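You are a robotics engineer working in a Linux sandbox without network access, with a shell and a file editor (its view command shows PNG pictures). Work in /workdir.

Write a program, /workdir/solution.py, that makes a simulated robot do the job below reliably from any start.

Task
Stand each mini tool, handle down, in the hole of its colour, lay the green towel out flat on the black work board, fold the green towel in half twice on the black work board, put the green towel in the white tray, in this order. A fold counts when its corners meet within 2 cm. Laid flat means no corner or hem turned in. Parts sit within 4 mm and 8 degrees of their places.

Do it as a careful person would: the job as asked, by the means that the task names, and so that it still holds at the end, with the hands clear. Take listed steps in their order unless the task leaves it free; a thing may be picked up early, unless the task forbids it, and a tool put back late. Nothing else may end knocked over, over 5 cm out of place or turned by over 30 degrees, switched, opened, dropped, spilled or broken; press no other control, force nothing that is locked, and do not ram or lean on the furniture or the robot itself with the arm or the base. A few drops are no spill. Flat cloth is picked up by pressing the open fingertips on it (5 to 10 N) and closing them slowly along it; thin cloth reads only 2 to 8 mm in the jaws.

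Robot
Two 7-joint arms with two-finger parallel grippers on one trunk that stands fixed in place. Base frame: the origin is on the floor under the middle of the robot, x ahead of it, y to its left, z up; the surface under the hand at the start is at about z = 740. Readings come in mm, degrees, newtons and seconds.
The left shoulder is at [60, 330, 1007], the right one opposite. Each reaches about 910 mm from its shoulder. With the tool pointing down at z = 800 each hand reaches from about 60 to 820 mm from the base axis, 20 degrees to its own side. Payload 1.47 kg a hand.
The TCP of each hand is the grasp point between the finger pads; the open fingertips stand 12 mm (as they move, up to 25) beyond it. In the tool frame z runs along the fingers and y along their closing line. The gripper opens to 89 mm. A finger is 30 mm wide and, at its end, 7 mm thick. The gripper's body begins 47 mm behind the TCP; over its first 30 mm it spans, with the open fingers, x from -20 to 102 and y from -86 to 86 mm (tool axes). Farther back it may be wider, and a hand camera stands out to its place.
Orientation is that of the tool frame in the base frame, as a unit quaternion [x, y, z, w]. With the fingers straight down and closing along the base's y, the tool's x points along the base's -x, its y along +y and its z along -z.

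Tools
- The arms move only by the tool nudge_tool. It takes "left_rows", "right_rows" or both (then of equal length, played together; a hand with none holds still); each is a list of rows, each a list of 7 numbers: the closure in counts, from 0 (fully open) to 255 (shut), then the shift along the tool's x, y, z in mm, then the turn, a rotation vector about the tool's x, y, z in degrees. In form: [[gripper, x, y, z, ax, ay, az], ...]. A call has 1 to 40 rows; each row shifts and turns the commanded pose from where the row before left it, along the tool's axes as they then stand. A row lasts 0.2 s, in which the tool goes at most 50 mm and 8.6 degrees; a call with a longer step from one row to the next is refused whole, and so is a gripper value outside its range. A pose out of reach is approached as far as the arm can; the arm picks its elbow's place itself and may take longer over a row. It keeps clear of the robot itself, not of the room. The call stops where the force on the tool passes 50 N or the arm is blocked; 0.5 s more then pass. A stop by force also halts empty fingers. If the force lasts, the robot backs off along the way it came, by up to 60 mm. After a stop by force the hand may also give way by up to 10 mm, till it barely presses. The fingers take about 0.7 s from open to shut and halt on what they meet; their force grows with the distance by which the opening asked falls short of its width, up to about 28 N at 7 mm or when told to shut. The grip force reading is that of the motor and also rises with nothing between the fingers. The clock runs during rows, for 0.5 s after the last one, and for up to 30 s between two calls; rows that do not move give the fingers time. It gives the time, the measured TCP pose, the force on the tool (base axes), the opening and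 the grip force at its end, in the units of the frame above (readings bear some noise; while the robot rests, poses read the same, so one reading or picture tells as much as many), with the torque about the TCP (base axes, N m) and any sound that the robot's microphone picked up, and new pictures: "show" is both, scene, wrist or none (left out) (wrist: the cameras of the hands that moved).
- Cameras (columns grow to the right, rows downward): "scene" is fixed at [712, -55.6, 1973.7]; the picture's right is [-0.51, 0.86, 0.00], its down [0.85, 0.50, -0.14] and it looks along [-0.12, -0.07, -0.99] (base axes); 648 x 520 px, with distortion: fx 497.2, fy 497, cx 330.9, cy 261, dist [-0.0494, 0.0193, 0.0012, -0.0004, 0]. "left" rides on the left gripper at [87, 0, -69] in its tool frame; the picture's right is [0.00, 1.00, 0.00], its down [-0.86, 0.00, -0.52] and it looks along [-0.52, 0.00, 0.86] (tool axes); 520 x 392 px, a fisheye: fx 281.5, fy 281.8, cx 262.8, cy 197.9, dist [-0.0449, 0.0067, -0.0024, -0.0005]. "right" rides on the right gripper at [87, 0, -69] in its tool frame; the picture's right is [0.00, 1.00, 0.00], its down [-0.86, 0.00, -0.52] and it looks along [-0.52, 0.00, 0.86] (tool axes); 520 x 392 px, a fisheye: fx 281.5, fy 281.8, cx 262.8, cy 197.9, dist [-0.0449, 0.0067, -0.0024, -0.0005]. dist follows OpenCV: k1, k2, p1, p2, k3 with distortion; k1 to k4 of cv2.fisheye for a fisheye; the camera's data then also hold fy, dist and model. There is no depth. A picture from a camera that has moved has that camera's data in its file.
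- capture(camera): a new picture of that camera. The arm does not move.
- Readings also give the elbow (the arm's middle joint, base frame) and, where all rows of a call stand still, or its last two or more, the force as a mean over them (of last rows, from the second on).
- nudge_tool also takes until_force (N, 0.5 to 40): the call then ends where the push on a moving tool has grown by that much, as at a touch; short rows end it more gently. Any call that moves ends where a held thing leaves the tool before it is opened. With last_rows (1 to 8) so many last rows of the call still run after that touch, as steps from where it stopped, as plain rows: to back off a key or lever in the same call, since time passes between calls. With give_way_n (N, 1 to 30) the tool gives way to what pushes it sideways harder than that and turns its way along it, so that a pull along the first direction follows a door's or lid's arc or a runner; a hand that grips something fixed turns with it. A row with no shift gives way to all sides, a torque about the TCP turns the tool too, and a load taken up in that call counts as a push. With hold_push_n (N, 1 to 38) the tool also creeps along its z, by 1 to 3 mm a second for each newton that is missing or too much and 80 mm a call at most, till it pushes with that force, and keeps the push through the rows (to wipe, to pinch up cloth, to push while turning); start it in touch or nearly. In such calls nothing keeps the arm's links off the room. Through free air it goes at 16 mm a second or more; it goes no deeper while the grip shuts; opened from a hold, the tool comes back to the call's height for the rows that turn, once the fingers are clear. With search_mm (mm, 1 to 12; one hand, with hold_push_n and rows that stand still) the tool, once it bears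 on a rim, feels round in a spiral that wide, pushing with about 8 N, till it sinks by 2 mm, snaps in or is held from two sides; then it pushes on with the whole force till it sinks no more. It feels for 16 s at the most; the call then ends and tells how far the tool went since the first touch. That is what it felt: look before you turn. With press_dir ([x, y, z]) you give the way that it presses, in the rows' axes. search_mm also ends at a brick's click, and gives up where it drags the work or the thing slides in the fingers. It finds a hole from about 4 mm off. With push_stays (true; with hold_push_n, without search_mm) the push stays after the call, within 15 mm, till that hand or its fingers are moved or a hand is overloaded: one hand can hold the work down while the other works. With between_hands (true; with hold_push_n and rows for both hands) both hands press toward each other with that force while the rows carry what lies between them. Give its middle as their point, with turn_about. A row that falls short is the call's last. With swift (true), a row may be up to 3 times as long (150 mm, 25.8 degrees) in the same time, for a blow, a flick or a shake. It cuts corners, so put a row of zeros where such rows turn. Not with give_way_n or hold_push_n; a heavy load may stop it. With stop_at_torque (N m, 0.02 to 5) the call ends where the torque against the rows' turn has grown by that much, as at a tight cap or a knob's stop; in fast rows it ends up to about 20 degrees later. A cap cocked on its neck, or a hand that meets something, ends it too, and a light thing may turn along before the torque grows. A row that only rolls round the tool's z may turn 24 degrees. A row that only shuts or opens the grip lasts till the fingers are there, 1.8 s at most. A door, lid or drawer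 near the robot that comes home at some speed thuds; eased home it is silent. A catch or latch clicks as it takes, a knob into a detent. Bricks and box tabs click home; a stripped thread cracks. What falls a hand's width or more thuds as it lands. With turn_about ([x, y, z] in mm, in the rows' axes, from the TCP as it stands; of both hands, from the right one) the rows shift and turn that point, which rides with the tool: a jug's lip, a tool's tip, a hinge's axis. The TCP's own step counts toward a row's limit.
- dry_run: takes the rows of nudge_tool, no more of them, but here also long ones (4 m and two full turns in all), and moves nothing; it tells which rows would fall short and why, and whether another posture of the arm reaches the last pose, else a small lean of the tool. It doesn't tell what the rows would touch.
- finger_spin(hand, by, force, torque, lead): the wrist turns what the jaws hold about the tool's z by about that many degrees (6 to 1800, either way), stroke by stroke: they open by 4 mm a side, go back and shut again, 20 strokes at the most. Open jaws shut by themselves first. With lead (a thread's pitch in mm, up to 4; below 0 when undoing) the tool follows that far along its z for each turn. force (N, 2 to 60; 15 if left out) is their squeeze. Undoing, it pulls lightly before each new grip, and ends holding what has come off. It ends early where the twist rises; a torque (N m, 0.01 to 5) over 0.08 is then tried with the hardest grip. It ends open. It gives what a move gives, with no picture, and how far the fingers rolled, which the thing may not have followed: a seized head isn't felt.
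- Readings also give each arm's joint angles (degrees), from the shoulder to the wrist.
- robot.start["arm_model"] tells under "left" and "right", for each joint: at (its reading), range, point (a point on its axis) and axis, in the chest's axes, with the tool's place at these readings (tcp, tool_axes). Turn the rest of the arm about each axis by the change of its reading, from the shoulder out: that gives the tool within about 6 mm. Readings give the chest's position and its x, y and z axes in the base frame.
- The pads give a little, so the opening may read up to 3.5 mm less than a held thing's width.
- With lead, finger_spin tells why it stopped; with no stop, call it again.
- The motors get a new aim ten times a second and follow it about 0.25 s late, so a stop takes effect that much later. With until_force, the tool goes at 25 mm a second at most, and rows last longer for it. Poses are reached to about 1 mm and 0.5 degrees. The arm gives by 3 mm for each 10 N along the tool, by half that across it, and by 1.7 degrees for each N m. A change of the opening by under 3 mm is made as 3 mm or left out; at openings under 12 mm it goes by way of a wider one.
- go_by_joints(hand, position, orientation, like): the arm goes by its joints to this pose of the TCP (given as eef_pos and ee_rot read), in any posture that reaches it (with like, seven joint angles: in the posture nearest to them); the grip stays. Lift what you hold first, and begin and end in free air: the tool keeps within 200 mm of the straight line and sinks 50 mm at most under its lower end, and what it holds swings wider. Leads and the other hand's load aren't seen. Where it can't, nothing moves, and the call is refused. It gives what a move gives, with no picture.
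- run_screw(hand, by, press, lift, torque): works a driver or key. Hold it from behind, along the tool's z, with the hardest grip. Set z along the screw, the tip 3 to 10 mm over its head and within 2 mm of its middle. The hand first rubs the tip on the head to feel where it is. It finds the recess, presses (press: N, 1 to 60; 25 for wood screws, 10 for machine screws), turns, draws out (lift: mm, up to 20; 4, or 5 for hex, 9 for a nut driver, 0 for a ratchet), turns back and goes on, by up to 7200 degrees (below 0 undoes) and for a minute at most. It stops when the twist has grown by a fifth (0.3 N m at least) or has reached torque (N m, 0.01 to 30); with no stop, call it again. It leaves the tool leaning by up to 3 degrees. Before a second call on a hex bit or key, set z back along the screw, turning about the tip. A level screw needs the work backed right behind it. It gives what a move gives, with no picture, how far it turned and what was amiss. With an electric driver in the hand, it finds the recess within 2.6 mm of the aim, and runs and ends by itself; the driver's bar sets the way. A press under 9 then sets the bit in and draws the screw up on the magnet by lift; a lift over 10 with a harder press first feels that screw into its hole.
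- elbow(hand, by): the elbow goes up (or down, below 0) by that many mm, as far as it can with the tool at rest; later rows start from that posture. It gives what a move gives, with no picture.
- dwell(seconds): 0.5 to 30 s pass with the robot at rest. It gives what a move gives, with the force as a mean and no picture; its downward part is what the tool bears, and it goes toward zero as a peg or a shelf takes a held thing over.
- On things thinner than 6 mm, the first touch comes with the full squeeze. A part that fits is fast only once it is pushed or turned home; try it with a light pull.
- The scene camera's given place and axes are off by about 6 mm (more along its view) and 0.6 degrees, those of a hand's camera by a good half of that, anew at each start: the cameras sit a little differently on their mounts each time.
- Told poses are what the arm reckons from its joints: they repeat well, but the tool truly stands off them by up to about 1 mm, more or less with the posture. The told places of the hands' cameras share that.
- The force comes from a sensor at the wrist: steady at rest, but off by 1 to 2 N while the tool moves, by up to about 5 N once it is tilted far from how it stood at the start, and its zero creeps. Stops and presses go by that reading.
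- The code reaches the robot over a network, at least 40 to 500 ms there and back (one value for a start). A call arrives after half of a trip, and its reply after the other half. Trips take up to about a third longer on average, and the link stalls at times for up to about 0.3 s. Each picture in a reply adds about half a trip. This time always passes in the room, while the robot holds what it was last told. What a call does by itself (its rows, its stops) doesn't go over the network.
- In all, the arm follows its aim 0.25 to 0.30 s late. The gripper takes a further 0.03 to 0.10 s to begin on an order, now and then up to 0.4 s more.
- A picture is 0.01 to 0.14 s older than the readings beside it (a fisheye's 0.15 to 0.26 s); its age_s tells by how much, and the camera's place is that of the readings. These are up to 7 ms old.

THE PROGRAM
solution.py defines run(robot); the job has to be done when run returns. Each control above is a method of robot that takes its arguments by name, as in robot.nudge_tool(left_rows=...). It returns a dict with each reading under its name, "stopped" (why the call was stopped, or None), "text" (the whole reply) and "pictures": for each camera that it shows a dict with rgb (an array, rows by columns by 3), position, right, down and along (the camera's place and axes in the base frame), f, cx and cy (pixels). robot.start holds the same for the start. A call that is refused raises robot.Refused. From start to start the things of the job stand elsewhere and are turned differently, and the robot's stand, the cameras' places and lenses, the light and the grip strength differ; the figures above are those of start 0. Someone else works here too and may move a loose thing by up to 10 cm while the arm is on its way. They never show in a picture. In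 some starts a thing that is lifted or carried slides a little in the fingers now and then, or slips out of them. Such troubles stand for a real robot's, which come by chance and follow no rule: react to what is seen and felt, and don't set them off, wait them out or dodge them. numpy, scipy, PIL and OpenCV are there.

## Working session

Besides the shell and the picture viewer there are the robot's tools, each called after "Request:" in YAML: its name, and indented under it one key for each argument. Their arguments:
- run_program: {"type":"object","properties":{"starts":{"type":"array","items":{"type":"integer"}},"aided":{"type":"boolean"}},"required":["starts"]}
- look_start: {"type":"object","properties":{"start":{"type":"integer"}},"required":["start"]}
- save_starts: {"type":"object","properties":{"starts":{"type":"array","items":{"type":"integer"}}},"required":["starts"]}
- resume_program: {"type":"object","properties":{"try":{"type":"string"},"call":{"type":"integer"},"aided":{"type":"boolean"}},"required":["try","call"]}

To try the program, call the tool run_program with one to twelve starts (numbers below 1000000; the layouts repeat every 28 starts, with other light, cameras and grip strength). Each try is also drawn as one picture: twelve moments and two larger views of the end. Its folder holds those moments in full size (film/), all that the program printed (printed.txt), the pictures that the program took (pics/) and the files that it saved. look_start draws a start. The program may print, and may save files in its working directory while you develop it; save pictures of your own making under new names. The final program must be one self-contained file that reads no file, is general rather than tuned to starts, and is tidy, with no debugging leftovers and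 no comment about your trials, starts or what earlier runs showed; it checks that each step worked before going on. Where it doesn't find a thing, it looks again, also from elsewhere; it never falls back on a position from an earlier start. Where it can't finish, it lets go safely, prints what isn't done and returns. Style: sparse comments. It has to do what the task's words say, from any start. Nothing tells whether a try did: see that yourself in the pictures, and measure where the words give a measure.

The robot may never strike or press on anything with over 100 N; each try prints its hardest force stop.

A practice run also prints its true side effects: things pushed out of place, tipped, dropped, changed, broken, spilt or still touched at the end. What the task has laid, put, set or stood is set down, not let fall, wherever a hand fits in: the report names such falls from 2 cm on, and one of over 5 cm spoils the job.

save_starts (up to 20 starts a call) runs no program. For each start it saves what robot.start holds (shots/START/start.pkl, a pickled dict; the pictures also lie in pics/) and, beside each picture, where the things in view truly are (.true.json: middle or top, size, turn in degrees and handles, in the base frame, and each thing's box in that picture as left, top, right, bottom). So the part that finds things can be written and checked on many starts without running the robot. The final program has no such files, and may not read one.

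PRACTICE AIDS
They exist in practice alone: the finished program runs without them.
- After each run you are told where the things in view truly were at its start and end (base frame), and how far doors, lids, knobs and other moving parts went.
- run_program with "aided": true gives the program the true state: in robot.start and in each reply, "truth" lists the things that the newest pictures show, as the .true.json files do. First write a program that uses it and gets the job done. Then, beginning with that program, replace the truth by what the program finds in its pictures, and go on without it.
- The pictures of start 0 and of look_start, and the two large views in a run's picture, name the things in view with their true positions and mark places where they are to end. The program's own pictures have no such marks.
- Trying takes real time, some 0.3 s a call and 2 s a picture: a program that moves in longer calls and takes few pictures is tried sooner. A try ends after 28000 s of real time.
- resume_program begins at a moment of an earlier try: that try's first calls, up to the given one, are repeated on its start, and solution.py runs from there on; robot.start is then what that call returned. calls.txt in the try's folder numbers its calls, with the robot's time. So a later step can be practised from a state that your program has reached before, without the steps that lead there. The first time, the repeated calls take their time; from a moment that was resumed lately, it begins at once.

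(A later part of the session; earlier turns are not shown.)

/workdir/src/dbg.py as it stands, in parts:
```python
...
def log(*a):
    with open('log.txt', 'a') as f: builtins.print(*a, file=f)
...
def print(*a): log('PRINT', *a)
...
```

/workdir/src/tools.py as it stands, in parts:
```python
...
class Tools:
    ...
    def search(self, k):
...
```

```bash
cd /workdir/src; cat tools.py; cat see_towel.py
```

```text
GRIP_AT = 62  # from the handle's end
TOOL_OPENING = 30


def park(bot, h):
    side = 1 if h == "left" else -1
    p, R = bot.pose(h)
    if p[2] < 940:
        bot.go({h: [(at_height(p, 950), R)]})
    bot.fly(h, (np.array([400.0, 380 * side, 1020]), frame(-Y * side)), width=FULL_OPEN)


class Tools:
    """Stands the tools in the block with the left hand."""

    def __init__(self, bot):
        self.bot, self.block, self.colours = bot, None, None
        self.lying, self.homes, self.standing, self.regripped = {}, {}, set(), set()

    def view(self, target, height, side=-Y, hand="left"):
        return self.bot.fly(hand, self.bot.viewpoint(hand, target, height, side), width=FULL_OPEN)

    def survey(self):
        """Finds the block and its colours, and sets both hand cameras right by its rings."""
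        bot = self.bot
        bot.mount_error.update(dict.fromkeys(HANDS, np.zeros(6)))
        for x, y in ((600, 100), (600, 280), (600, -100), (480, 100), (720, 100)):
            block = find_block(self.view(np.array([x, y, BOARD]), 380), [x, y], 330)
            if block:
                break
        else:
            raise Trouble("the tool block is not in sight")
        views, centre = [], block.centre
        cam = self.view(centre + Y * 45, 270)
        block = find_block(cam, centre, 260)
        if not block:
            raise Trouble("the holes are not in sight")
        self.colours = np.array([ring_colour(cam, hole) for hole in block.holes])
        overview = cam

        def add(hand, cam):
            seen = find_block(cam, block.centre, 260, self.colours)
            if seen and norm(seen.centre - block.centre) > 18:
                raise Trouble("the block has been moved")
            if seen:
                views.append((hand, cam, seen))

        add("left", cam)
        add("left", self.view(block.centre, 230, X))
        add("left", bot.fly("left", (block.centre + [-30, 150, 130], frame(Z, [0.2, -1, -0.25]))))
        park(bot, "left")
        for side in (Y, X):
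            add("right", self.view(block.centre - Y * 40, 260, side, "right"))
        park(bot, "right")
        bot.mount_error.update(calibrate(views)[0])
        self.block = calibrate(views)[1]
        overview = overview.corrected(bot.mount_error["left"])
        self.lying = {k: self.locate(overview, k, self.block.centre + Y * 100, 280) for k in range(8)}

    def locate(self, cam, k, around, half):
        for slack in (0.04, 0.07):
            found = find_handle(cam, self.colours, k, around, half, slack)
            if found and self.block.clearance(found[0]) > 10:
                return found
        return None

    def track_block(self, cam):
        """Follows the block if it has been moved; False if the picture doesn't show it."""
        seen = find_block(cam, self.block.centre, 260, self.colours)
        if seen and max(norm(ring - self.block.holes[k]) for k, (ring, _) in seen.rings.items()) > 3:
            self.block = seen
        return seen is not None

    def lift_block(self):
        bot = self.bot
        for _ in range(3):
            block = self.block
            p, R = at_height(block.centre, BOARD + 31), frame(-block.R[:, 0] * np.sign(block.R[0, 0]))
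            bot.fly("left", (at_height(p - X * 60, CRUISE), R), width=FULL_OPEN, look=False)
            bot.move({"left": [(p + Z * 110, R)]}, look=True)
            if self.track_block(bot.pictures["left"]) and norm(self.block.centre - block.centre) < 4:
                break
        bot.move({"left": [(p + Z * 30, R)]}, step=30)
        bot.shift({"left": -Z * 30}, 6, until_force=8)
        if bot.pose("left")[0][2] < p[2] + 5:
            bot.shift({"left": 0 * Z}, 4, width=60, rest=2)
        if abs(bot.width("left") - 2 * BLOCK_HALF[1]) > 5:
            self.lower_block()
            raise Trouble("the block can't be gripped")
        bot.shift({"left": Z * 10}, 4)

    def lower_block(self):
        bot = self.bot
        bot.shift({"left": Z * (BOARD + 28 - bot.pose("left")[0][2])}, 10, until_force=9)
        bot.shift({"left": Z}, 3, width=FULL_OPEN, rest=2)
        bot.shift({"left": Z * 60}, 4)
        park(bot, "left")

    def search(self, k):
        for dx, dy, side in ((0, 110, -Y), (-120, 200, -Y), (0, -90, -Y), (130, 150, X), (-180, 0, X), (0, 0, Y)):
            target = at_height(self.block.centre + [dx, dy, 0], BOARD)
            cam = self.view(target, 340, side)
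            self.track_block(cam)
            found = self.locate(cam, k, target, 340)
            if found:
                return found
        raise Trouble("a tool is not in sight")

    def grasp_pose(self, middle, axis):
        """Fingertips down beside the handle, leaning about it as little as the reach allows."""
        spot = middle + axis * (GRIP_AT - HANDLE_LENGTH / 2)
        outward = np.sign(np.cross(axis, -Z) @ (spot - self.bot.arms["left"].shoulder))
        for lean in range(0, 26, 2):
            R = turn(axis, lean * outward) @ frame(axis, axis * -0.05 - Z)
            lowest = (TOOL_OPENING / 2 + 5) * math.sin(math.radians(lean)) + 0.8
            p = spot - R[:, 2] * (finger_reach(TOOL_OPENING) + (HANDLE_RADIUS - lowest) / R[2, 2])
            if self.bot.posture("left", (p + Z * 80, R)) is not None:
                return p, R
        raise Trouble("a tool is out of reach")

    def hover(self, pose):
        """Brings the hand over a lying tool, clear of those that stand, and looks."""
        bot, (p, R) = self.bot, pose
        goal = (p + Z * 80 - flat(R[:, 0]) * 22, R)
        trace, miss = bot.arms["left"].follow(bot.joints("left"), [goal])
        beside = [self.side() @ (point - self.block.centre) > 62 for point in
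                  (goal[0], goal[0] + R @ CAMERA, bot.pose("left")[0])]
        if miss > 1 or abs(trace[-1] - bot.posture("left", goal)).max() > 50 or not all(beside):
            here, S = bot.pose("left")
            if here[2] < 940:
                bot.go({"left": [(at_height(here, 950), S)]})
            high = at_height(goal[0], CRUISE)
            while bot.posture("left", (high, R)) is None and high[0] > 300:
                high = high - X * 25
            bot.fly("left", (high, R))
            bot.move({"left": [(at_height(goal[0], 900), R)]})
        bot.move({"left": [goal]}, width={"left": TOOL_OPENING}, look=True)
        return bot.pictures["left"]

    def side(self):
        """Across the block, toward the left arm's side."""
        across = self.block.R[:, 1]
        return across * np.sign(across @ (self.bot.arms["left"].shoulder - self.block.centre + Y * 600))

    def pick(self, k):
        """Grips tool `k`; returns its handle's end and its axis in the hand's frame."""
        bot = self.bot
        for _ in range(4):
            expected = self.lying[k] or self.search(k)
            cam = self.hover(self.grasp_pose(*expected))
            self.lying[k] = found = self.locate(cam, k, expected[0], 150)
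            if found and norm(found[0] - expected[0]) < 15 and abs(found[1] @ expected[1]) > 0.96:
                break
        else:
            raise Trouble("a tool can't be made out")
        middle, axis = found[0], found[1] * np.sign(found[1] @ expected[1])
        p, R = self.grasp_pose(middle, axis)
        bot.move({"left": [(p + Z * 50, R), (p + Z * 28, R)]}, step=30)
        steps = (5, 5, 5, 4, 3, 2, *[1.2] * 16, -0.7)
        rows = [bot.row(TOOL_OPENING, R.T @ -Z * step) for step in steps] + [bot.row(14), bot.row(0), bot.row(0)]
        bot.play({"left": rows}, "wrist", until_force=2.5, last_rows=4)
        bot.asked["left"] = 0
        q, S = bot.pose("left")
        middle = middle + Z * (q[2] - p[2]) * (q[2] < p[2] - 5)
        askew = k not in self.regripped and not handle_in_place(bot.pictures["left"], middle, axis)
        if askew:
            self.regripped.add(k)
        if askew or not 12 < bot.width("left") < 17 or q[2] > p[2] + 6:
            self.let_go()
            raise Trouble("the grasp missed")
        self.homes.setdefault(k, (q, S))
        self.lying[k] = None
        grip = Z * (middle[2] - q[2]) / S[2, 2]
        along = unit(S.T @ axis * [1, 0, 1])
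        return grip - along * ((q + S @ grip - middle) @ axis + HANDLE_LENGTH / 2), along

    def let_go(self):
        self.bot.shift({"left": Z}, 2, width=TOOL_OPENING, rest=2)
        self.bot.shift({"left": Z * 70}, 3)

    def upright(self, k, end, along, height, back=0):
        """The pose that holds the tool upright, its end `height` over its hole."""
        toward = turn(Z, 10) @ -self.side()
        R = frame(Z, toward) @ np.array([along, Y, np.cross(along, Y)])
        return self.block.holes[k] + Z * height + self.side() * back - R @ end, R

    @staticmethod
    def way_up(pose, sight):
        p, R = pose
        return [(p + Z * 25, R), (at_height(p, sight[0][2]), blend(pose, sight, 2)[0][1]), sight]

    def insert(self, k, end, along):
        """Lowers the held tool to the bottom of its hole; False if it isn't there."""
        bot = self.bot

        def depth():
            p, R = bot.pose("left")
            return BLOCK_TOP - (p + R @ end)[2]

        def push(force):
            way = HOLE_DEPTH + 10 - depth()
            return bot.shift({"left": -Z * way}, math.ceil(way / 2.5), until_force=force)["stopped"]

        bot.move({"left": [self.upright(k, end, along, 35, 10), self.upright(k, end, along, 14)]}, step=30)
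        for force in (4, 8):
            touched = push(force)
            self.mark('push %.1f' % depth())
            if depth() > HOLE_DEPTH - 12:
                return bool(touched)
        bot.play({"left": [bot.row(0)] * 3}, hold_push_n=6, search_mm=8,
                 press_dir=[float(c) for c in bot.pose("left")[1].T @ -Z])
        self.mark('search %.1f' % depth())
        return depth() > HOLE_DEPTH / 2

    def stand(self, k):
        bot = self.bot
        end, along = self.pick(k)
        sight = self.upright(k, end, along, 40, 110)
        try:
            p, R = bot.pose("left")
            if R[:, 0] @ self.side() > -0.7 or self.side() @ (p - self.block.centre) < 90:
                bot.move({"left": [(p + Z * 25, R), (at_height(p, 950), R)]}, step=35)
                bot.fly("left", (at_height(sight[0], CRUISE), frame(-self.side())), look=False)
            bot.move({"left": self.way_up(bot.pose("left"), sight)}, step=35, look=True)
            for _ in range(3):
                self.track_block(bot.pictures["left"])
                if self.insert(k, end, along):
                    break
                bot.move({"left": [self.upright(k, end, along, 40), self.upright(k, end, along, 40, 110)]}, step=30, look=True)
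            else:
                raise Trouble("a tool didn't go into its hole")
        except Trouble:
            self.put_back(k, sight)
            raise
        bot.shift({"left": Z}, 2, width=26, rest=2)
        q, S = bot.pose("left")
        away = -flat(S[:, 2])
        bot.move({"left": [(q + away * 45 + Z * 3, S), (q + away * 105 + Z * 45, S)]}, step=28, look=True)
        self.track_block(bot.pictures["left"])
        if not self.stands(bot.pictures["left"], k):
            raise Trouble("a tool isn't in its hole")
        self.standing.add(k)

    def put_back(self, k, sight):
        """Lays a tool that is still held down where it was first taken up."""
        bot = self.bot
        p, R = bot.pose("left")
        if bot.width("left") > 10:
            bot.go({"left": [(at_height(p, sight[0][2]), R), *self.way_up(self.homes[k], sight)[::-1]]}, step=30)
            bot.shift({"left": -Z * 27}, 14, until_force=3)
        self.let_go()

    def stands(self, cam, k):
        points = self.block.holes[k] + Z * np.arange(12.0, 44, 2)[:, None, None] + np.arange(-2.0, 3)[:, None] * cam.R[:, 0]
        colour = np.median(cam.sample(points).reshape(-1, 3), axis=0)
        gaps = [float(tint_gap(colour, c, 0.7)) for c in self.colours]
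        return gaps[k] < min(0.08, min(gaps) + 0.02)

    def mark(self, tag):
        pass

    def run(self):
        """Fills the row of holes that is farther from the hand first; a tool that fails waits for the rest of its row."""
        for row in (-1, 1):
            tools = [k for k in range(8) if row * self.side() @ self.block.R @ HOLES[k] > 0]
            for _ in range(3):
                for k in sorted(set(tools) - self.standing, key=lambda k: -self.block.holes[k][0]):
                    try:
                        attempt(lambda: self.stand(k), 2)
                    except Trouble as trouble:
                        print("Left for later:", trouble)
        park(self.bot, "left")
        if len(self.standing) < 8:
            raise Trouble("not all tools stand in their holes")


def attempt(step, times, recover=None):
    for left in reversed(range(times)):
        try:
            return step()
        except Trouble as trouble:
            if not left:
                raise
            print("Trying again:", trouble)
            if recover:
                recover()


TOWEL = np.array([423.0, 300.0])
BOARD_HEIGHT = 9
TRAY_HALF, TRAY_RIM, TRAY_FLOOR = np.array([140.0, 110.0]), BOARD + 30, BOARD + 4


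def green(rgb):
    """Over 1 on green cloth, passing 1 at its edge."""
    r, g, b = np.moveaxis(cv2.GaussianBlur(rgb.astype(np.float32), (0, 0), 0.8), -1, 0)
    over_red, over_blue = (g - r) / (g + r + 10), (g - b) / (g + b + 10)
    hue = (over_red + 0.6 * over_blue > 0.085) & (over_red > -0.005) & (over_blue > 0.05)
    chroma = np.where(hue, g - 0.62 * r - 0.38 * b, 0)
    return chroma / (0.45 * cv2.dilate(chroma, np.ones((5, 5), np.uint8)) + 1)


class Outline:
    """A towel's edge. `u` runs away from the robot; corners: near left, near right, far right, far left."""

    def __init__(self, points, area, whole):
        self.points, self.area, self.whole = points, area, whole
        angle = cv2.minAreaRect(points[:, :2].astype(np.float32))[2]
        u = turn(Z, (angle + 45) % 90 - 45) @ X
        v = np.cross(Z, u)
        c = self.corners = np.array([points[np.argmax(points @ d)] for d in (v - u, -u - v, u - v, u + v)])
        self.u = unit(c[2] + c[3] - c[0] - c[1] + np.cross(c[0] + c[3] - c[1] - c[2], Z))
        self.v = np.cross(Z, self.u)
        self.centre = c.mean(0)
        self.lengths = np.array([(c[3] - c[0]) @ self.u, (c[2] - c[1]) @ self.u])
        self.widths = np.array([(c[0] - c[1]) @ self.v, (c[3] - c[2]) @ self.v])

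    def edge(self, start, direction, half=13):
        """Where the line from `start` leaves the cloth."""
        offsets = self.points - start
        along = offsets[(abs(offsets @ np.cross(Z, direction)) < half) & (offsets @ direction > 0)] @ direction
        if not len(along):
            raise Trouble("the towel's edge is not in sight")
        return start + direction * np.median(along)

    def mismatch(self, cam):
        """The share of the edge in view that a later picture doesn't show in its place."""
        edge = self.points[::5, None]
        outward = (edge - self.centre) / np.linalg.norm(edge - self.centre, axis=-1, keepdims=True)
        pairs = edge + outward * np.array([-14, 14])[:, None]
        cloth = cam.sample(pairs, green(cam.rgb)) > 1
        in_view = cam.sees(pairs).all(1) & (np.linalg.norm(edge[:, 0, :2] - cam.pos[:2], axis=1) < 260)
        return round(float(((cloth != [True, False]).any(1) & in_view).sum() / max(in_view.sum(), 20)), 2)


def find_towel(cam, around, half=420, z=BOARD + 2, board_edge=None):
    grid = Grid(at_height(around, z), half, half, 1)
    if board_edge:
        grid.points[..., 2] -= BOARD_HEIGHT * np.clip((board_edge - 15 - grid.points[..., 0]) / 15, 0, 1)
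    seen = cam.sees(grid.points)
    mask = ((cam.sample(grid.points, green(cam.rgb)) > 1) & seen).astype(np.uint8)
    count, labels, stats, _ = cv2.connectedComponentsWithStats(cv2.morphologyEx(mask, cv2.MORPH_OPEN, np.ones((9, 9))))
    if count < 2 or stats[1:, 4].max() < 4000:
        return None
    mask &= cv2.dilate((labels == 1 + stats[1:, 4].argmax()).astype(np.uint8), np.ones((13, 13)))
    cells = max(cv2.findContours(mask, cv2.RETR_EXTERNAL, cv2.CHAIN_APPROX_NONE)[0], key=cv2.contourArea)
    free = cv2.erode(seen.astype(np.uint8), np.ones((5, 5)), borderValue=0)[cells[:, 0, 1], cells[:, 0, 0]]
    return Outline(grid.point(cells[:, 0]), cv2.contourArea(cells), free.mean() > 0.99)


def find_board_edge(cam, y):
    """The x at which the light table gives way to the dark board, or None."""
    grid = Grid([480, y, BOARD], 130, 400, 2)
    light = np.log(cam.sample(grid.points).astype(np.float32).min(-1) + 10)
    bare = cam.sees(grid.points) & (cam.sample(grid.points, green(cam.rgb)) < 0.3)
    profile = (np.clip(light[:-3] - light[3:], 0, 0.7) * bare[:-3] * bare[3:]).sum(1)
    if profile.max() < 15:
        return None
    rows = np.arange(len(profile))
    near = abs(rows - profile.argmax()) < 4
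    return float(grid.point([0, np.average(rows[near], weights=profile[near] ** 2) + 1.5])[0])


def find_tray(cam, around, half=330):
    """The tray's middle and the direction of its long side, or None."""
    best = (0, None, None)
    for angle in range(-42, 43, 3):
        grid = Grid(at_height(around, TRAY_RIM), half, half, 2, turn(Z, angle) @ X)
        light = np.log(cam.sample(grid.points).astype(np.float32).min(-1) + 10)
        seen = cam.sees(grid.points)
        a, b = (TRAY_HALF / grid.step).astype(int)
        sides = []
        for axis, offset, length in ((0, a, b), (1, b, a)):
            rise = np.clip(np.roll(light, -2, axis) - np.roll(light, 2, axis), -0.6, 0.6)
            rise = cv2.blur(rise * seen, (2 * length - 15, 1) if axis == 0 else (1, 2 * length - 15))
            sides += [np.roll(rise, offset, axis), -np.roll(rise, -offset, axis)]
        _, score, _, cell = cv2.minMaxLoc(cv2.GaussianBlur(np.mean(sides, axis=0), (0, 0), 1))
        if score > best[0]:
            best = (score, grid.point(cell), grid.u)
    return best[1:] if best[0] > 0.27 else None
```

```bash
cd /workdir/src; cat dbg.py dbg_towel.py dbg_tools.py mkx.py; cat ../dev/rep.py; cat ../dev/sheet.py; cat ../dev/off.py
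```

```text
import os, pickle, time, builtins
np.set_printoptions(precision=1, suppress=True, linewidth=170)
TRUTH = {}
START = int(os.getcwd().split('start')[-1].split('_')[0]) if 'start' in os.getcwd() else -1
def log(*a):
    with open('log.txt', 'a') as f: builtins.print(*a, file=f)
_note = Robot.note
def _note2(self, reply):
    for t in reply.get("truth") or []:
        if "centre" in t:
            old = TRUTH.get(t["name"]); TRUTH[t["name"]] = t
            if old and any(w in t["name"] for w in ('mini', 'block', 'tray')) and "left_eef_pos" in reply:
                d = np.array(t["centre"]) - old["centre"]
                if norm(d) > 4 and abs(d[2]) < 10 and t["centre"][2] < 775: log('   MOVED', t["name"], d, 't', reply['t'], 'hand', np.array(reply["left_eef_pos"]) - t["centre"])
    if reply.get("stopped") and 'changed by as' not in reply["stopped"]: log("   stopped:", reply["stopped"][:90])
    for l in reply.get("text", "").split("\n"):
        if any(w in l for w in ("out of reach", "sound", "heard", "clear of", "thud")): log("   TEXT t", reply.get("t"), l[:170])
    return _note(self, reply)
Robot.note = _note2
def tc():
    return np.array(TRUTH["green towel"]["own_corners"], float) if "green towel" in TRUTH else np.zeros((4, 3))
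def ptc(bot, tag):
    log(tag, "t", bot.state["t"], "true", tc().astype(int).tolist())
def sh(bot, tag, hands=HANDS):
    log(tag, " | ".join("%s p%s F%s w%.1f g%.0f" % (h[0], bot.pose(h)[0], bot.force(h), bot.width(h), bot.state[h + "_grasp_force"]) for h in hands))
def dump(name, obj):
    pickle.dump(obj, open(name + ".pkl", "wb"))

def print(*a): log('PRINT', *a)
def wrap(cls, name, after=None, before=None):
    f = getattr(cls, name)
    def g(self, *a, **k):
        if before: before(self, *a, **k)
        r = f(self, *a, **k)
        if after: after(self, r, *a, **k)
        return r
    setattr(cls, name, g)
T0 = time.time()

_go = Robot.go
def _go2(s, goals, **k):
    why = _go(s, goals, **k)
    if why == 'fell short': log('SHORT', {h: (g[-1][0], s.pose(h)[0], s.joints(h)) for h, g in goals.items()}, s.state['text'][:400])
    return why
Robot.go = _go2

def gaps():
    t = tc(); f = lambda a, b: (t[a] - t[b])[:2].astype(int).tolist()
    return 'fold1 %s %s fold2 MAX %d rel %s' % (f(3, 0), f(2, 1), max(norm(a - b) for a in t for b in t), (t - t[3])[:3].astype(int).tolist())
def _mark(s, tag):
    if tag == 'up': sh(s.bot, '  raised')
    if tag == 'half' or tag.startswith('far'): log('  TENS', ['%.1f' % s.bot.force(h)[1] for h in HANDS])
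    if tag == 'shut': sh(s.bot, '  closed')
    if tag == 'touch':
        t = tc(); log('  OFF', ['%.1f' % ((s.bot.pose(h)[0] - t[i].mean(0)) @ unit(flat(t[i[1]] - t[i[0]]))) for h, i in (('left', [0, 3]), ('right', [1, 2]))], 'My', ['%.2f' % s.bot.state[h + '_moment'][1] for h in HANDS])
    ptc(s.bot, '  ' + tag)
Towel.mark = _mark
def _lk(s, r, *a, **k):
    t = tc(); log('  look t', s.bot.state['t'], 'centre', r.centre[:2], 'yaw %.1f' % heading(r.u), r.lengths, r.widths, 'area %.3f' % (r.area / TOWEL.prod()), 'true', t[:, :2].astype(int).tolist(), 'err', (r.centre - t.mean(0))[:2])
wrap(Towel, 'look', _lk)
wrap(Towel, 'find_tray', lambda s, r: log('  tray', s.tray[0][:2], '%.0f' % heading(s.tray[1]), 'true', TRUTH.get('white tray', {}).get('centre'), 'edge', s.board_edge))
wrap(Towel, 'slide', None, lambda s, c, u: log(' SLIDE', (c - s.seen.centre)[:2], 'turn %.0f' % -heading(s.seen.u), 'to', c[:2]))
wrap(Towel, 'first_fold', lambda s, r: log('GAP1', gaps().split('fold2')[0], s.seen.lengths.round(), s.seen.widths.round()))
wrap(Towel, 'second_fold', lambda s, r: log('GAP2', gaps().split('fold2')[1], s.seen.lengths.round(), s.seen.widths.round()))
wrap(Towel, 'into_tray', lambda s, r: log('GAP3', gaps().split('fold2')[1], s.seen.lengths.round(), s.seen.widths.round(), 't', int(s.bot.state['t']), 'real', int(time.time() - T0)))
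wrap(Tools, 'lift_block', lambda s, r: sh(s.bot, 'LIFTED', ['left']))
wrap(Tools, 'lower_block', lambda s, r: log('LOWERED', TRUTH.get('tool block', {}).get('centre'), TRUTH.get('tool block', {}).get('yaw')))

NAMES = ['mini ' + n for n in 'dibber spade tamper trowel pick rake lifter brush'.split()]
def tt(k):
    t = TRUTH.get(NAMES[k]); return (np.array(t['centre']), t['tilt'], t['yaw']) if t else None
wrap(Tools, 'survey', lambda s, r: log('survey t', s.bot.state['t'], s.block.centre, '%.2f' % heading(s.block.R[:, 0]), 'true', TRUTH.get('tool block', {}).get('centre'), TRUTH.get('tool block', {}).get('yaw'), 'err', s.bot.mount_error['left'], s.bot.mount_error['right'], 'missing', [k for k in range(8) if not s.lying[k]]))
def _pk(s, r, k): s.held = r; log(' pick', k, 'end', r[0], 'w', s.bot.width('left'), 'q', s.bot.joints('left').round(), 'true', tt(k))
wrap(Tools, 'pick', _pk)
def _tb(s, r, cam):
    b = find_block(cam, s.block.centre, 260, s.colours); msg = ''
    if TRUTH and getattr(s, 'held', None) and s.bot.width('left') < 20:
        p, R = s.bot.pose('left'); t = min((TRUTH[n] for n in NAMES if n in TRUTH), key=lambda t: norm(t['centre'] - p))
        msg = 'inhand err %s tilt %s' % (np.array(t['centre']) - (p + R @ (s.held[0] + s.held[1] * t['size'][2] / 2)), t['tilt'])
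    log('   track', None if b is None else ((b.centre - s.block.centre)[:2], len(b.rings)), msg)
wrap(Tools, 'track_block', _tb)
wrap(Tools, 'stand', lambda s, r, k: log('   stood', k, 't', s.bot.state['t'], tt(k), 'real', int(time.time() - T0)))

Tools.mark = lambda s, tag: log('   ' + tag, s.bot.force('left'))
_hip = handle_in_place
def handle_in_place(cam, middle, axis):
    r = _hip(cam, middle, axis)
    c = [np.median(cam.sample(Grid(middle + axis * o + Z * 4, 2, 3, 1, axis).points).reshape(-1, 3), axis=0) for o in (-30, 0, 32)]
    log('   inplace', r, ['%.3f %.2f' % (tint_gap(e, c[1], 0.6), e.max() / c[1].max()) for e in c[::2]]); return r
import sys,json
V={int(k):v for k,v in json.load(open(sys.argv[1])).items()}
S=json.load(open('/workdir/src/S.json'))
for k in V: V[k]['s']=S[str(k%28)]
src=''.join(open('/workdir/src/'+f).read() for f in sys.argv[2:])
src+=f'''
VARIANTS={V}
_run=run
def run(robot):
    try: _run(robot)
    except Exception:
        import traceback; log(traceback.format_exc()[-700:]); print('CRASH')
'''
open('/workdir/solution.py','w').write(src); compile(src,'s','exec'); print('built',list(V))
import sys,glob,re
for d in sorted(glob.glob('/workdir/runs/%s_start*'%sys.argv[1]),key=lambda d:int(d.split('start')[1])):
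    out=[]
    for l in open(d+'/log.txt'):
        l=l.strip()
        if l.startswith('{'): out.append(re.sub(r"[' {}]",'',l))
        elif l.startswith('GAP1'): out.append('F1 '+re.sub(r'[ .]+',' ',l[11:]).replace(', ',',').replace(' ]',']'))
        elif l.startswith(('GAP2','GAP3','ready')):
            m=re.search(r'MAX (\d+) rel (\[\[.*?\]\])',l); r=eval(m[2]); rest=re.findall(r'\[([\d. ]+)\]',l[m.end():])
            out.append('%s %s %s'%({'GAP2':'F2','GAP3':'END','read':'rdy'}[l[:4]],m[1],' '.join('%d,%d'%tuple(p[:2]) for p in r) if l[0]=='G' else '')+(' L'+rest[0].replace('.','') if l.startswith('GAP2') else '')+(' t'+l.split(' t ')[1].split()[0] if l.startswith('GAP3') else ''))
        elif l.startswith(('raised','closed')):
            w=[x for x in re.findall(r' w([\d.]+)',l) if float(x)<20]; out.append(l[0]+'/'.join(w))
        elif l.startswith('TENS'): out.append('T'+'/'.join(eval(l[5:])))
        elif l.startswith('lip'): out.append(l.split(' t ')[0])
        elif re.search(r'stopped|Error|Trouble|Refused|PRINT|SHORT|MOVED|CHK',l): out.append(re.sub(r' t [\d.]+ true.*','',l)[:int(sys.argv[2]) if len(sys.argv)>2 else 110])
    print(d.split('start')[1],'; '.join(out))
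import sys,glob,cv2,os
sys.path.insert(0,'/workdir/tmp')
from mont import mont
run=glob.glob('/workdir/runs/'+sys.argv[1]+'*')[0]
pats=sys.argv[2].split(',') if len(sys.argv)>2 else ['*']
fs=[]
for p in pats:
    if '-' in p:
        a,b=p.split('-'); fs+=[f for f in sorted(glob.glob(run+'/pics/*.png')) if int(a)<=int(os.path.basename(f).split('_')[0])<=int(b)]
    else: fs+=sorted(glob.glob(run+'/pics/'+p+'*.png'))
ims=[]
sc=float(sys.argv[4]) if len(sys.argv)>4 else 1
for f in fs:
    im=cv2.imread(f)
    if 'scene' in f: im=cv2.resize(im,(489,392),interpolation=cv2.INTER_AREA)
    im=cv2.resize(im,None,fx=sc,fy=sc,interpolation=cv2.INTER_AREA if sc<1 else cv2.INTER_CUBIC)
    cv2.putText(im,os.path.basename(f)[:-4],(5,20),0,.6,(0,0,255),2); ims.append(im)
cv2.imwrite('/workdir/tmp/s.png',mont(ims,int(sys.argv[3]) if len(sys.argv)>3 else 3))
import sys,json,glob,pickle,time,os
import numpy as np, cv2
np.set_printoptions(precision=1,suppress=True,linewidth=170)
def load(*files):
    g={}
    exec(''.join(open('/workdir/src/'+f).read() for f in files),g); return g
def pic(path):
    path=path.replace('.png','')
    j=json.load(open(path+'.json')); j['rgb']=cv2.imread(path+'.png')[...,::-1].copy(); return j
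S=json.load(open('/workdir/src/S.json'))
```

```bash
cd /workdir; python3 dev/rep.py 045; echo; cut -c1-260 runs/045_start259/log.txt | head -70
```

```text
252 s:0; MOVED tool block [ 0.  0. -9.] t 68.8 hand [-0.4 -0.4 11.2]; r2.3/2.6; T-0.4/0.3; CHK -1 -1; CHK 5 -0; F1 [10,-3] [3,-3] [211 211] [301 306]; c2.6/7.6; r2.3/2.6; T-2.2/2.0; T-1.9/2.0; F2 13 5,9 3,4 -6,2 L151 146; rdy 13 ; lip 0.5 -1.7; c7.3/4.3; r7.3/4.3; END 16 -14,4 -7,3 -5,-6 t353
254 po:60,spr:2,s:0; r2.4/2.4; T0.3/0.3; CHK -8 1; CHK 3 1; F1 [13,-1] [-8,-1] [211 207] [300 292]; c3.2/2.8; r2.8/2.8; T3.7/-3.3; T0.1/0.4; F2 15 1,12 -1,-1 -10,3 L147 147; rdy 15 ; lip 0.2 -2.3; c8.4/4.4; r8.4/4.4; END 21 -16,-3 -11,-5 -9,-18 t265
255 pl:15,spr1:1.5,s:-50; r2.8/2.5; T-1.6/1.9; CHK -3 -2; CHK 2 -1; F1 [7,-7] [9,-6] [212 212] [300 310]; c7.3/7.3; r2.5/2.8; T0.5/-0.1; T0.3/0.0; F2 16 9,10 8,9 -5,3 L157 148; rdy 15 ; lip 0.6 -2.4; c7.3/4.5; r7.3/4.5; END 18 -11,8 -9,6 -5,-9 t332
256 po:60,pl:15,s:0; r2.3/2.9; T-0.3/-0.3; CHK -1 -5; CHK 3 -3; F1 [9,-4] [4,-4] [212 211] [302 307]; c7.3/2.9; r2.9/2.9; T-1.1/0.4; T-1.1/0.4; F2 15 4,8 14,5 4,4 L159 139; rdy 15 ; lip 0.4 -2.0; c7.3/4.4; r7.3/4.4; END 16 -12,4 -12,11 -12,-3 t287
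258 spr:2,spr1:1.5,s:0; r2.4/2.4; T-3.1/3.4; CHK -4 -3; CHK -2 -2; F1 [7,-6] [10,-4] [209 213] [301 308]; c6.5/2.7; r2.7/2.7; T-0.5/0.1; T-0.9/0.6; F2 15 8,8 7,6 -4,-1 L155 148; rdy 14 ; lip 0.0 -2.3; c8.2/4.4; r8.2/4.4; END 17 -9,6 -8,4 -7,-11 t276
259 po:60,spr1:1.5,s:0; r2.3/2.3; T-0.4/0.4; CHK 42 -28; PRINT Trying again: the pinch isn't on the towel's middle line; r2.3/2.3; T-0.1/1.0; CHK 37 -27; PRINT Trying again: the pinch isn't on the towel's middle line; r2.3/2.3; T0.4/0.7; CHK 37 -25; raise Trouble("the pinch isn't on the towel's middle line"); <run_path>.Trouble: the pinch isn't on the towel's middle line; PRINT CRASH
260 pl:15,spr:2,s:0; PRINT Trying again: the towel is out of reach; r2.5/2.5; T0.4/0.6; CHK -2 -1; CHK 2 -1; F1 [10,-3] [5,-3] [212 212] [301 308]; c5.9/2.8; r2.5/2.8; T-1.0/2.1; T-1.4/2.4; F2 13 4,9 4,3 -6,1 L154 147; rdy 14 ; lip 0.2 -2.4; c8.4/4.3; r8.4/4.3; END 13 -7,2 -1,3 0,-8 t374
261 po:60,pl:15,spr1:1.5,spr:2,s:0; r2.3/3.3; T-1.0/1.0; CHK 5 -3; CHK 18 -2; F1 [3,0] [-6,-51] [207 189] [296 297]; c2.6/8.2; r2.6/3.3; T21.6/-21.9; T13.9/-14.2; F2 107 -2,4 -40,-97 -14,-16 L130 115; rdy 107 ; lip -0.0 -2.3; c8.2/3.6; r8.2/3.6; END 171 -2,-1 147,-86 42,22 t383
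262 po:70,s:0; r2.3/3.6; T-0.1/0.2; CHK 39 -31; PRINT Trying again: the pinch isn't on the towel's middle line; raise Trouble("the towel doesn't lie flat on the board"); <run_path>.Trouble: the towel doesn't lie flat on the board; PRINT CRASH
264 po:60,spr1:1.5,s:-100; r2.4/2.4; T-2.5/2.9; CHK 0 -6; CHK -2 -7; F1 [5,-7] [7,-6] [208 213] [299 307]; c2.4/6.6; r2.4/2.8; T0.2/-0.1; T0.2/0.0; F2 17 9,6 10,-1 2,-9 L153 137; rdy 16 ; lip -0.2 -2.0; c8.8/4.5; r8.8/4.5; END 16 -8,8 0,10 4,-3 t327
266 pl:15,spr:2,s:-100; r2.3/2.3; T-0.1/0.1; CHK -8 -1; CHK -1 1; F1 [11,-3] [4,-3] [210 214] [301 310]; c6.4/6.4; r2.3/2.9; T-1.0/0.8; T-1.2/1.5; F2 28 3,12 27,10 10,1 L158 165; rdy 28 ; lip 0.2 -3.0; c7.5/4.4; r7.5/4.4; END 28 -15,1 -14,25 -12,9 t364
268 po:70,spr1:1.5,s:-100; r3.7/3.7; T-2.9/2.9; CHK -2 -3; CHK 4 -1; F1 [2,-11] [11,-10] [192 201] [299 302]; c1.6/6.0; r1.6/6.0; T29.8/-29.6; T22.1/-22.0; F2 242 11,3 47,-16 -135,-177 L184 169; PRINT Trying again: the towel didn't slide along; rdy 242 ; lip 0.9 -2.0; c7.1/2.1; r7.1/2.1; END 297 26,208 -14,221 -91,-66 t300

{'po': 60, 'spr1': 1.5, 's': 0}
survey t 32.7 [644.2 109.6 789. ] 7.75 true [644.0, 109.0, 770.0] 8.0 err [ 0.5  1.4 -3.8 -0.4 -0.4  0.1] [-0.6  0.6  4.5 -0.3  0.1 -0.1] missing []
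  look t 38.9 centre [ 628.9 -101.6] yaw 15.3 [411.7 419.2] [294.2 293.1] area 0.971 true [[386, -10], [464, -299], [873, -189], [792, 96]] err [ 0.2 -1.1]
  depth 7.8 t 38.9 true [[386, -10, 741], [464, -299, 752], [873, -189, 750], [792, 96, 750]]
  shown [0.0] t 43.0 true [[386, -10, 741], [464, -299, 752], [873, -189, 750], [792, 96, 750]]
   track (array([-0.1,  0.1]), 8) 
LIFTED l p[644.  108.9 790.6] F[ 0.2  0.  -5.7] w75.9 g25
LOWERED [644.0, 110.0, 769.0] 8.0
survey t 105.4 [643.9 110.1 789. ] 7.67 true [644.0, 110.0, 769.0] 8.0 err [ 0.4  1.6 -4.  -0.4 -0.3  0.1] [-0.2  1.   4.4 -0.3  0.   0. ] missing []
  look t 111.8 centre [ 640.7 -115.6] yaw 12.6 [408.6 420.2] [295.9 294.4] area 0.976 true [[404, -13], [468, -306], [881, -217], [812, 73]] err [-0.6  0.1]
  depth -16.6 t 111.8 true [[404, -13, 741], [468, -306, 752], [881, -217, 750], [812, 73, 750]]
  look t 118.0 centre [ 641.7 -117.1] yaw 12.5 [410.5 419.2] [294.9 292.7] area 0.977 true [[404, -13], [468, -306], [881, -217], [812, 73]] err [ 0.4 -1.4]
  tray [ 625.7 -459.1] 0 true [625.0, -460.0, 764.0] edge 443.8182324378538
 SLIDE [ 29.7 -20.6] turn -12 to [ 671.3 -137.7]
  shown [0.0, 0.0] t 131.6 true [[404, -13, 741], [468, -306, 752], [881, -217, 750], [812, 73, 750]]
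  look t 143.9 centre [ 666.1 -135. ] yaw 2.1 [414.1 415.3] [299.3 294.3] area 0.968 true [[454, 10], [466, -291], [883, -278], [870, 19]] err [-2.2  0. ]
  shown [0.0, 0.0] t 150.2 true [[454, 10, 750], [466, -291, 752], [883, -278, 750], [870, 19, 750]]
  OFF ['-3.5', '-0.6'] My ['0.17', '0.11']
  touch t 154.0 true [[456, 11, 750], [465, -290, 752], [883, -278, 750], [870, 19, 750]]
  raised l p[659.1 -11.8 791.3] F[ 0.5 -0.2 -0.4] w2.3 g25 | r p[ 672.3 -267.9  792.4] F[-0.1  0.7 -0.1] w2.3 g25
  up t 163.7 true [[485, 18, 750], [484, -282, 752], [864, -284, 750], [856, 16, 750]]
  TENS ['-0.4', '0.4']
  half t 165.9 true [[547, 23, 750], [542, -277, 752], [811, -293, 750], [812, 6, 750]]
  CHK 42 -28 t 165.9 true [[547, 23, 750], [542, -277, 752], [811, -293, 750], [812, 6, 750]]
PRINT Trying again: the pinch isn't on the towel's middle line
  look t 179.5 centre [ 676.1 -135.7] yaw -1.8 [277.4 267.3] [292.7 290. ] area 0.630 true [[539, 21], [542, -274], [810, -292], [819, 2]] err [-1.4  0. ]
 SLIDE [-104.7   -2. ] turn 2 to [ 571.3 -137.7]
  shown [0.01, 0.02] t 187.1 true [[539, 21, 750], [542, -274, 752], [810, -292, 750], [819, 2, 750]]
  look t 199.1 centre [ 624.1 -139.5] yaw -0.6 [380.1 361.1] [294.8 294. ] area 0.864 true [[432, 14], [443, -281], [810, -294], [817, 3]] err [-1.4  0. ]
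 SLIDE [47.3  1.7] turn 1 to [ 671.3 -137.7]
  shown [0.0, 0.02] t 208.1 true [[432, 14, 750], [443, -281, 752], [810, -294, 750], [817, 3, 750]]
  look t 220.2 centre [ 649.3 -135.7] yaw -0.7 [416.1 414. ] [299. 293.] area 0.965 true [[442, 20], [442, -281], [859, -289], [860, 8]] err [-1.4 -0.2]
 SLIDE [22. -2.] turn 1 to [ 671.3 -137.7]
  shown [0.0, 0.0] t 229.1 true [[442, 20, 750], [442, -281, 752], [859, -289, 750], [860, 8, 750]]
  look t 242.1 centre [ 668.8 -135.2] yaw -0.8 [414.1 418.1] [298. 294.] area 0.968 true [[462, 19], [461, -281], [880, -288], [879, 9]] err [-1.7  0. ]
  shown [0.0, 0.0] t 248.7 true [[462, 19, 750], [461, -281, 752], [880, -288, 750], [879, 9, 750]]
  OFF ['-1.3', '-1.4'] My ['0.18', '0.13']
  touch t 252.6 true [[463, 19, 750], [462, -281, 752], [880, -288, 750], [879, 9, 750]]
  raised l p[667.9 -13.6 790.8] F[ 0.5  0.2 -0.3] w2.3 g25 | r p[ 668.9 -267.5  792. ] F[ 0.3  1.  -0.2] w2.3 g25
  up t 261.9 true [[495, 24, 750], [483, -276, 752], [860, -290, 750], [860, 9, 750]]
  TENS ['-0.1', '1.0']
  half t 264.2 true [[555, 29, 750], [537, -270, 752], [805, -299, 750], [819, 0, 750]]
  CHK 37 -27 t 264.2 true [[555, 29, 750], [537, -270, 752], [805, -299, 750], [819, 0, 750]]
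PRINT Trying again: the pinch isn't on the towel's middle line
  look t 278.4 centre [ 672.6 -135. ] yaw -5.8 [268.9 268.2] [292.8 295.9] area 0.628 true [[550, 28], [529, -265], [797, -301], [820, -2]] err [-1.4  0. ]
 SLIDE [-101.2   -2.7] turn 6 to [ 571.3 -137.7]
  shown [0.01, 0.01] t 284.5 true [[550, 28, 750], [529, -265, 752], [797, -301, 750], [820, -2, 750]]
  look t 296.7 centre [ 621.3 -143. ] yaw -2.0 [380.3 354.5] [290.6 294.5] area 0.856 true [[434, 13], [442, -282], [799, -301], [817, -2]] err [-1.7  0. ]
 SLIDE [50.   5.2] turn 2 to [ 671.3 -137.7]
  shown [0.0, 0.02] t 305.8 true [[434, 13, 750], [442, -282, 752], [799, -301, 750], [817, -2, 750]]
  look t 318.4 centre [ 648.8 -135.5] yaw -1.1 [415.2 409.1] [298.  293.1] area 0.964 true [[442, 19], [442, -280], [854, -288], [861, 8]] err [-0.9 -0.2]
 SLIDE [22.5 -2.2] turn 1 to [ 671.3 -137.7]
  shown [0.0, 0.0] t 327.5 true [[442, 19, 750], [442, -280, 752], [854, -288, 750], [861, 8, 750]]
  look t 341.2 centre [ 668.6 -134.2] yaw -0.5 [415.1 416. ] [299. 293.] area 0.971 true [[461, 19], [460, -280], [880, -285], [879, 11]] err [-1.4 -0.5]
  shown [0.0, 0.0] t 348.8 true [[461, 19, 750], [460, -280, 752], [880, -285, 750], [879, 11, 750]]
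  OFF ['-1.1', '-0.9'] My ['0.19', '0.06']
  touch t 351.8 true [[462, 19, 750], [461, -280, 752], [880, -285, 750], [879, 11, 750]]
  raised l p[667.6 -11.3 791.5] F[ 0.7  0.5 -0.4] w2.3 g25 | r p[ 669.  -267.9  791.7] F[-0.1  0.4  0.3] w2.3 g25
  up t 358.7 true [[496, 27, 750], [480, -272, 752], [860, -289, 750], [863, 11, 750]]
  TENS ['0.4', '0.7']
  half t 361.0 true [[554, 29, 750], [539, -269, 752], [804, -297, 750], [821, 1, 750]]
  CHK 37 -25 t 361.0 true [[554, 29, 750], [539, -269, 752], [804, -297, 750], [821, 1, 750]]
Traceback (most recent call last):
  File "solution.py", line 1414, in run
    try: _run(robot)
         ~~~~^^^^^^^
  File "solution.py", line 1407, in run
    attempt(T.first_fold, 3, lambda: (T.let_go(), T.look(), T.spread()))
    ~~~~~~~^^^^^^^^^^^^^^^^^^^^^^^^^^^^^^^^^^^^^^^^^^^^^^^^^^^^^^^^^^^^^
  File "solution.py", line 817, in attempt
```

```bash
cd /workdir; cut -c1-260 runs/045_start262/log.txt | head -60; ls runs/045_start262/pics | tr '\n' ' ' | sed 's/[^ ]*json //g'
```

```text
{'po': 70, 's': 0}
survey t 35.5 [639.6  92.9 789. ] 0.26 true [640.0, 93.0, 769.0] 0.0 err [ 5.8 -0.3 -3.9  0.1 -0.4 -0.3] [  2.   -0.4 -11.   -0.1   0.3  -0.5] missing []
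  look t 41.5 centre [ 657.4 -120.1] yaw 2.8 [420.4 421.4] [297.4 297.4] area 0.999 true [[440, 25], [454, -275], [876, -260], [863, 40]] err [-0.9 -2.6]
  depth -18.3 t 41.5 true [[440, 25, 750], [454, -275, 752], [876, -260, 750], [863, 40, 750]]
  look t 47.3 centre [ 657.4 -118.3] yaw 2.7 [419.4 423.4] [299.3 298.5] area 1.000 true [[440, 25], [454, -275], [876, -260], [863, 40]] err [-0.9 -0.8]
  tray [ 623.4 -460.3] 0 true [625.0, -460.0, 764.0] edge 444.2672196470124
 SLIDE [ 14.4 -22.3] turn -3 to [ 671.8 -140.6]
  shown [0.0, 0.0] t 60.3 true [[440, 25, 750], [454, -275, 752], [876, -260, 750], [863, 40, 750]]
  look t 72.9 centre [ 671.8 -140.1] yaw 0.1 [417. 423.] [299. 297.] area 0.995 true [[463, 13], [463, -287], [885, -291], [881, 9]] err [-1.2 -1.1]
  shown [0.0, 0.0] t 80.4 true [[463, 13, 750], [463, -287, 752], [885, -291, 750], [881, 9, 750]]
  OFF ['-2.2', '0.6'] My ['0.06', '0.26']
  touch t 83.5 true [[464, 13, 750], [463, -287, 752], [885, -291, 750], [881, 9, 750]]
  raised l p[669.1 -15.9 792.6] F[-0.1 -0.1  0.2] w2.3 g28 | r p[ 673.9 -273.6  792.4] F[ 0.3  0.  -0.2] w3.6 g21
  up t 98.3 true [[498, 12, 750], [501, -288, 752], [846, -307, 750], [870, -8, 750]]
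  TENS ['-0.1', '0.2']
  half t 100.5 true [[557, 11, 750], [564, -289, 752], [786, -317, 750], [823, -19, 750]]
  CHK 39 -31 t 100.5 true [[557, 11, 750], [564, -289, 752], [786, -317, 750], [823, -19, 750]]
PRINT Trying again: the pinch isn't on the towel's middle line
  look t 114.0 centre [ 676.5 -155.1] yaw -5.9 [263.2 220.2] [294.4 296.9] area 0.568 true [[557, 12], [557, -283], [775, -320], [820, -23]] err [-0.7 -1.6]
 SLIDE [-104.7   14.5] turn 6 to [ 571.8 -140.6]
  shown [0.0, 0.0] t 121.3 true [[557, 12, 750], [557, -283, 752], [775, -320, 750], [820, -23, 750]]
  look t 133.1 centre [ 624.8 -153.1] yaw -4.0 [377.6 309.6] [293.6 296.4] area 0.802 true [[441, 14], [466, -283], [774, -319], [820, -23]] err [-0.5 -0.3]
 SLIDE [47.  12.5] turn 4 to [ 671.8 -140.6]
  shown [0.0, 0.0] t 141.9 true [[441, 14, 750], [466, -283, 752], [774, -319, 750], [820, -23, 750]]
  look t 156.6 centre [ 647.8 -142.3] yaw -1.0 [412.1 368.2] [293.6 297.3] area 0.912 true [[440, 14], [466, -283], [833, -297], [857, 1]] err [-1.2 -1.1]
 SLIDE [-76.    1.7] turn 1 to [ 571.8 -140.6]
  shown [0.0, 0.0] t 164.0 true [[440, 14, 750], [466, -283, 752], [833, -297, 750], [857, 1, 750]]
  look t 174.8 centre [ 588.  -122.3] yaw 5.4 [411.6 416.3] [293.5 297. ] area 0.959 true [[367, 10], [396, -284], [811, -256], [780, 42]] err [-0.5 -0.3]
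 SLIDE [ 83.8 -18.2] turn -5 to [ 671.8 -140.6]
  shown [0.0, 0.0] t 183.3 true [[367, 10, 741], [396, -284, 743], [811, -256, 750], [780, 42, 750]]
  look t 198.0 centre [ 652.  -155.3] yaw 8.2 [402.3 418.5] [298.7 299. ] area 0.962 true [[428, -30], [467, -326], [884, -277], [831, 19]] err [-0.5 -1.8]
 SLIDE [-80.3  14.7] turn -8 to [ 571.8 -140.6]
  shown [0.0, 0.0] t 203.7 true [[428, -30, 749], [467, -326, 752], [884, -277, 750], [831, 19, 750]]
  look t 215.3 centre [ 578.  -143.3] yaw -0.3 [413.  414.1] [292. 299.] area 0.961 true [[369, 10], [372, -285], [787, -297], [786, 3]] err [-0.5 -1.1]
 SLIDE [93.8  2.7] turn 0 to [ 671.8 -140.6]
  shown [0.0, 0.0] t 224.1 true [[369, 10, 741], [372, -285, 743], [787, -297, 750], [786, 3, 750]]
  look t 238.8 centre [ 647.5 -159.3] yaw 9.0 [403.6 416.2] [295.3 299.3] area 0.964 true [[422, -37], [466, -332], [881, -276], [825, 19]] err [-1.  -2.8]
 last):
  File "solution.py", line 1414, in run
    try: _run(robot)
         ~~~~^^^^^^^
  File "solution.py", line 1407, in run
    attempt(T.first_fold, 3, lambda: (T.let_go(), T.look(), T.spread()))
    ~~~~~~~^^^^^^^^^^^^^^^^^^^^^^^^^^^^^^^^^^^^^^^^^^^^^^^^^^^^^^^^^^^^^
  File "solution.py", line 823, in attempt
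    recover()
    ~~~~~~~^^
  File "solution.py", line 1407, in <lambda>
    attempt(T.first_fold, 3, lambda: (T.let_go(), T.look(), T.spread()))
                                                            ~~~~~~~~^^
  File "solution.py", line 1126, in spread
    raise Trouble("the towel doesn't lie flat on the board")
<run_path>.Trouble: the towel doesn't lie flat on the board

PRINT CRASH
000_left.png 000_right.png 000_scene.png 003_left.png 004_left.png 005_left.png 007_left.png 009_left.png 012_right.png 013_right.png 018_right.png 019_right.png 021_right.png 022_right.png 024_right.png 028_left.png 028_right.png 036_right.png 040_left.png 040_right.png 047_left.png 047_right.png 054_right.png 058_left.png 058_right.png 065_right.png 069_left.png 069_right.png 077_right.png 081_left.png 081_right.png 088_right.png 092_left.png 092_right.png 099_right.png 100_right.png 104_left.png 104_right.png 111_right.png 114_left.png 114_right.png 121_right.png 123_right.png 
```

```bash
cd /workdir; cat > dev/st.py <<'E'
import sys,glob,re,numpy as np
for d in sorted(glob.glob('/workdir/runs/%s_start*'%sys.argv[1]),key=lambda d:int(d.split('start')[1])):
    if len(sys.argv)>2 and d.split('start')[1] not in sys.argv[2:]: continue
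    out=[]
    for l in open(d+'/log.txt'):
        m=re.search(r' true (\[\[.*?\]\])',l)
        if not m or l.strip().startswith(('shown','depth','tray','CHK','lip')): continue
        t=np.array(eval(m[1])); tag=l.split()[0]
        if t.shape[1]==2: t=np.c_[t,np.zeros(4,int)]
        f=lambda v:','.join(map(str,v))
        out.append('%s %s|%s'%(tag[:4],f(t[0]-t[3]),f(t[2]-t[1])) if abs(t[0]-t[3]).max()<60 else None)
    print(d.split('start')[1],'; '.join(o for o in out if o))
E
python3 dev/st.py 045 252 255 258 266
```

```text
252 laid -10,3,1|3,-3,-4; look -10,3,0|3,-3,0; look 3,10,0|-2,-3,0; over 3,10,1|-2,-3,-4; look 3,9,0|-3,-3,0; over 3,9,1|-3,-3,-4; shut 3,10,1|0,-2,-3; up 3,10,1|-1,-3,-2; far 2,10,1|-1,-3,-2; far 4,10,1|0,-3,-2; laid 4,10,1|-1,-2,-4; look 5,9,0|-9,-2,0; look -9,5,0|2,-9,0; over -9,5,1|2,-9,2; read -9,5,1|2,-9,2; push -10,5,7|3,-9,3; shut -8,5,13|2,-8,0; up 6,5,15|2,-9,-2; laid -1,5,16|2,-8,-2; look -14,4,0|2,-9,0
255 laid -8,8,2|9,-5,-4; look -7,7,0|9,-6,0; look 6,8,0|-6,-10,0; over 6,8,1|-6,-10,-3; look 6,8,0|-6,-9,0; over 6,8,2|-6,-9,-4; shut 7,8,2|-2,-6,-3; up 7,7,2|-1,-6,-4; far 7,8,2|-1,-7,-4; far 8,9,2|-1,-6,-4; laid 8,10,1|-1,-6,-6; look 9,10,0|-13,-6,0; look -9,9,0|5,-13,0; over -9,9,1|5,-13,2; read -9,9,1|5,-13,2; push -12,10,2|2,-14,3; shut -13,9,8|3,-14,0; up -4,9,15|4,-15,-1; laid -5,10,14|5,-15,-1; look -11,8,0|4,-15,0
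258 laid -8,6,1|9,-5,-4; look -7,6,0|10,-4,0; look 5,8,0|-5,-11,0; over 5,8,1|-5,-11,-4; look 5,7,0|-4,-10,0; over 5,7,1|-4,-10,-4; shut 5,7,1|-1,-8,-3; up 5,7,1|0,-7,-4; far 5,7,1|-1,-8,-3; far 8,8,2|-1,-8,-4; laid 7,8,1|-1,-8,-6; look 8,8,0|-11,-7,0; look -7,8,0|7,-12,0; over -7,8,2|7,-12,2; read -7,8,2|7,-12,2; push -8,9,2|6,-13,2; shut -9,7,7|4,-13,-1; up 0,7,10|2,-13,-3; laid -3,8,10|3,-13,-3; look -9,6,0|1,-15,0
266 laid -11,3,1|4,-3,-4; look -11,3,0|4,-3,0; look 2,11,0|-2,-5,0; over 2,11,1|-2,-5,-4; look 3,10,0|-2,-5,0; over 3,10,1|-2,-5,-4; shut 2,11,1|-2,-3,-3; up 3,11,1|-1,-3,-3; far 1,12,1|-1,-2,-3; far 2,11,1|-1,-3,-3; laid 3,12,1|-1,-3,-3; look 3,12,0|-17,-9,0; look -11,3,0|8,-17,0; over -11,3,1|8,-17,5; read -11,3,1|8,-17,5; push -9,4,6|5,-16,7; shut -13,3,11|8,-11,6; up -4,3,16|10,-12,-1; laid -7,2,15|11,-12,3; look -15,1,0|2,-16,0
```

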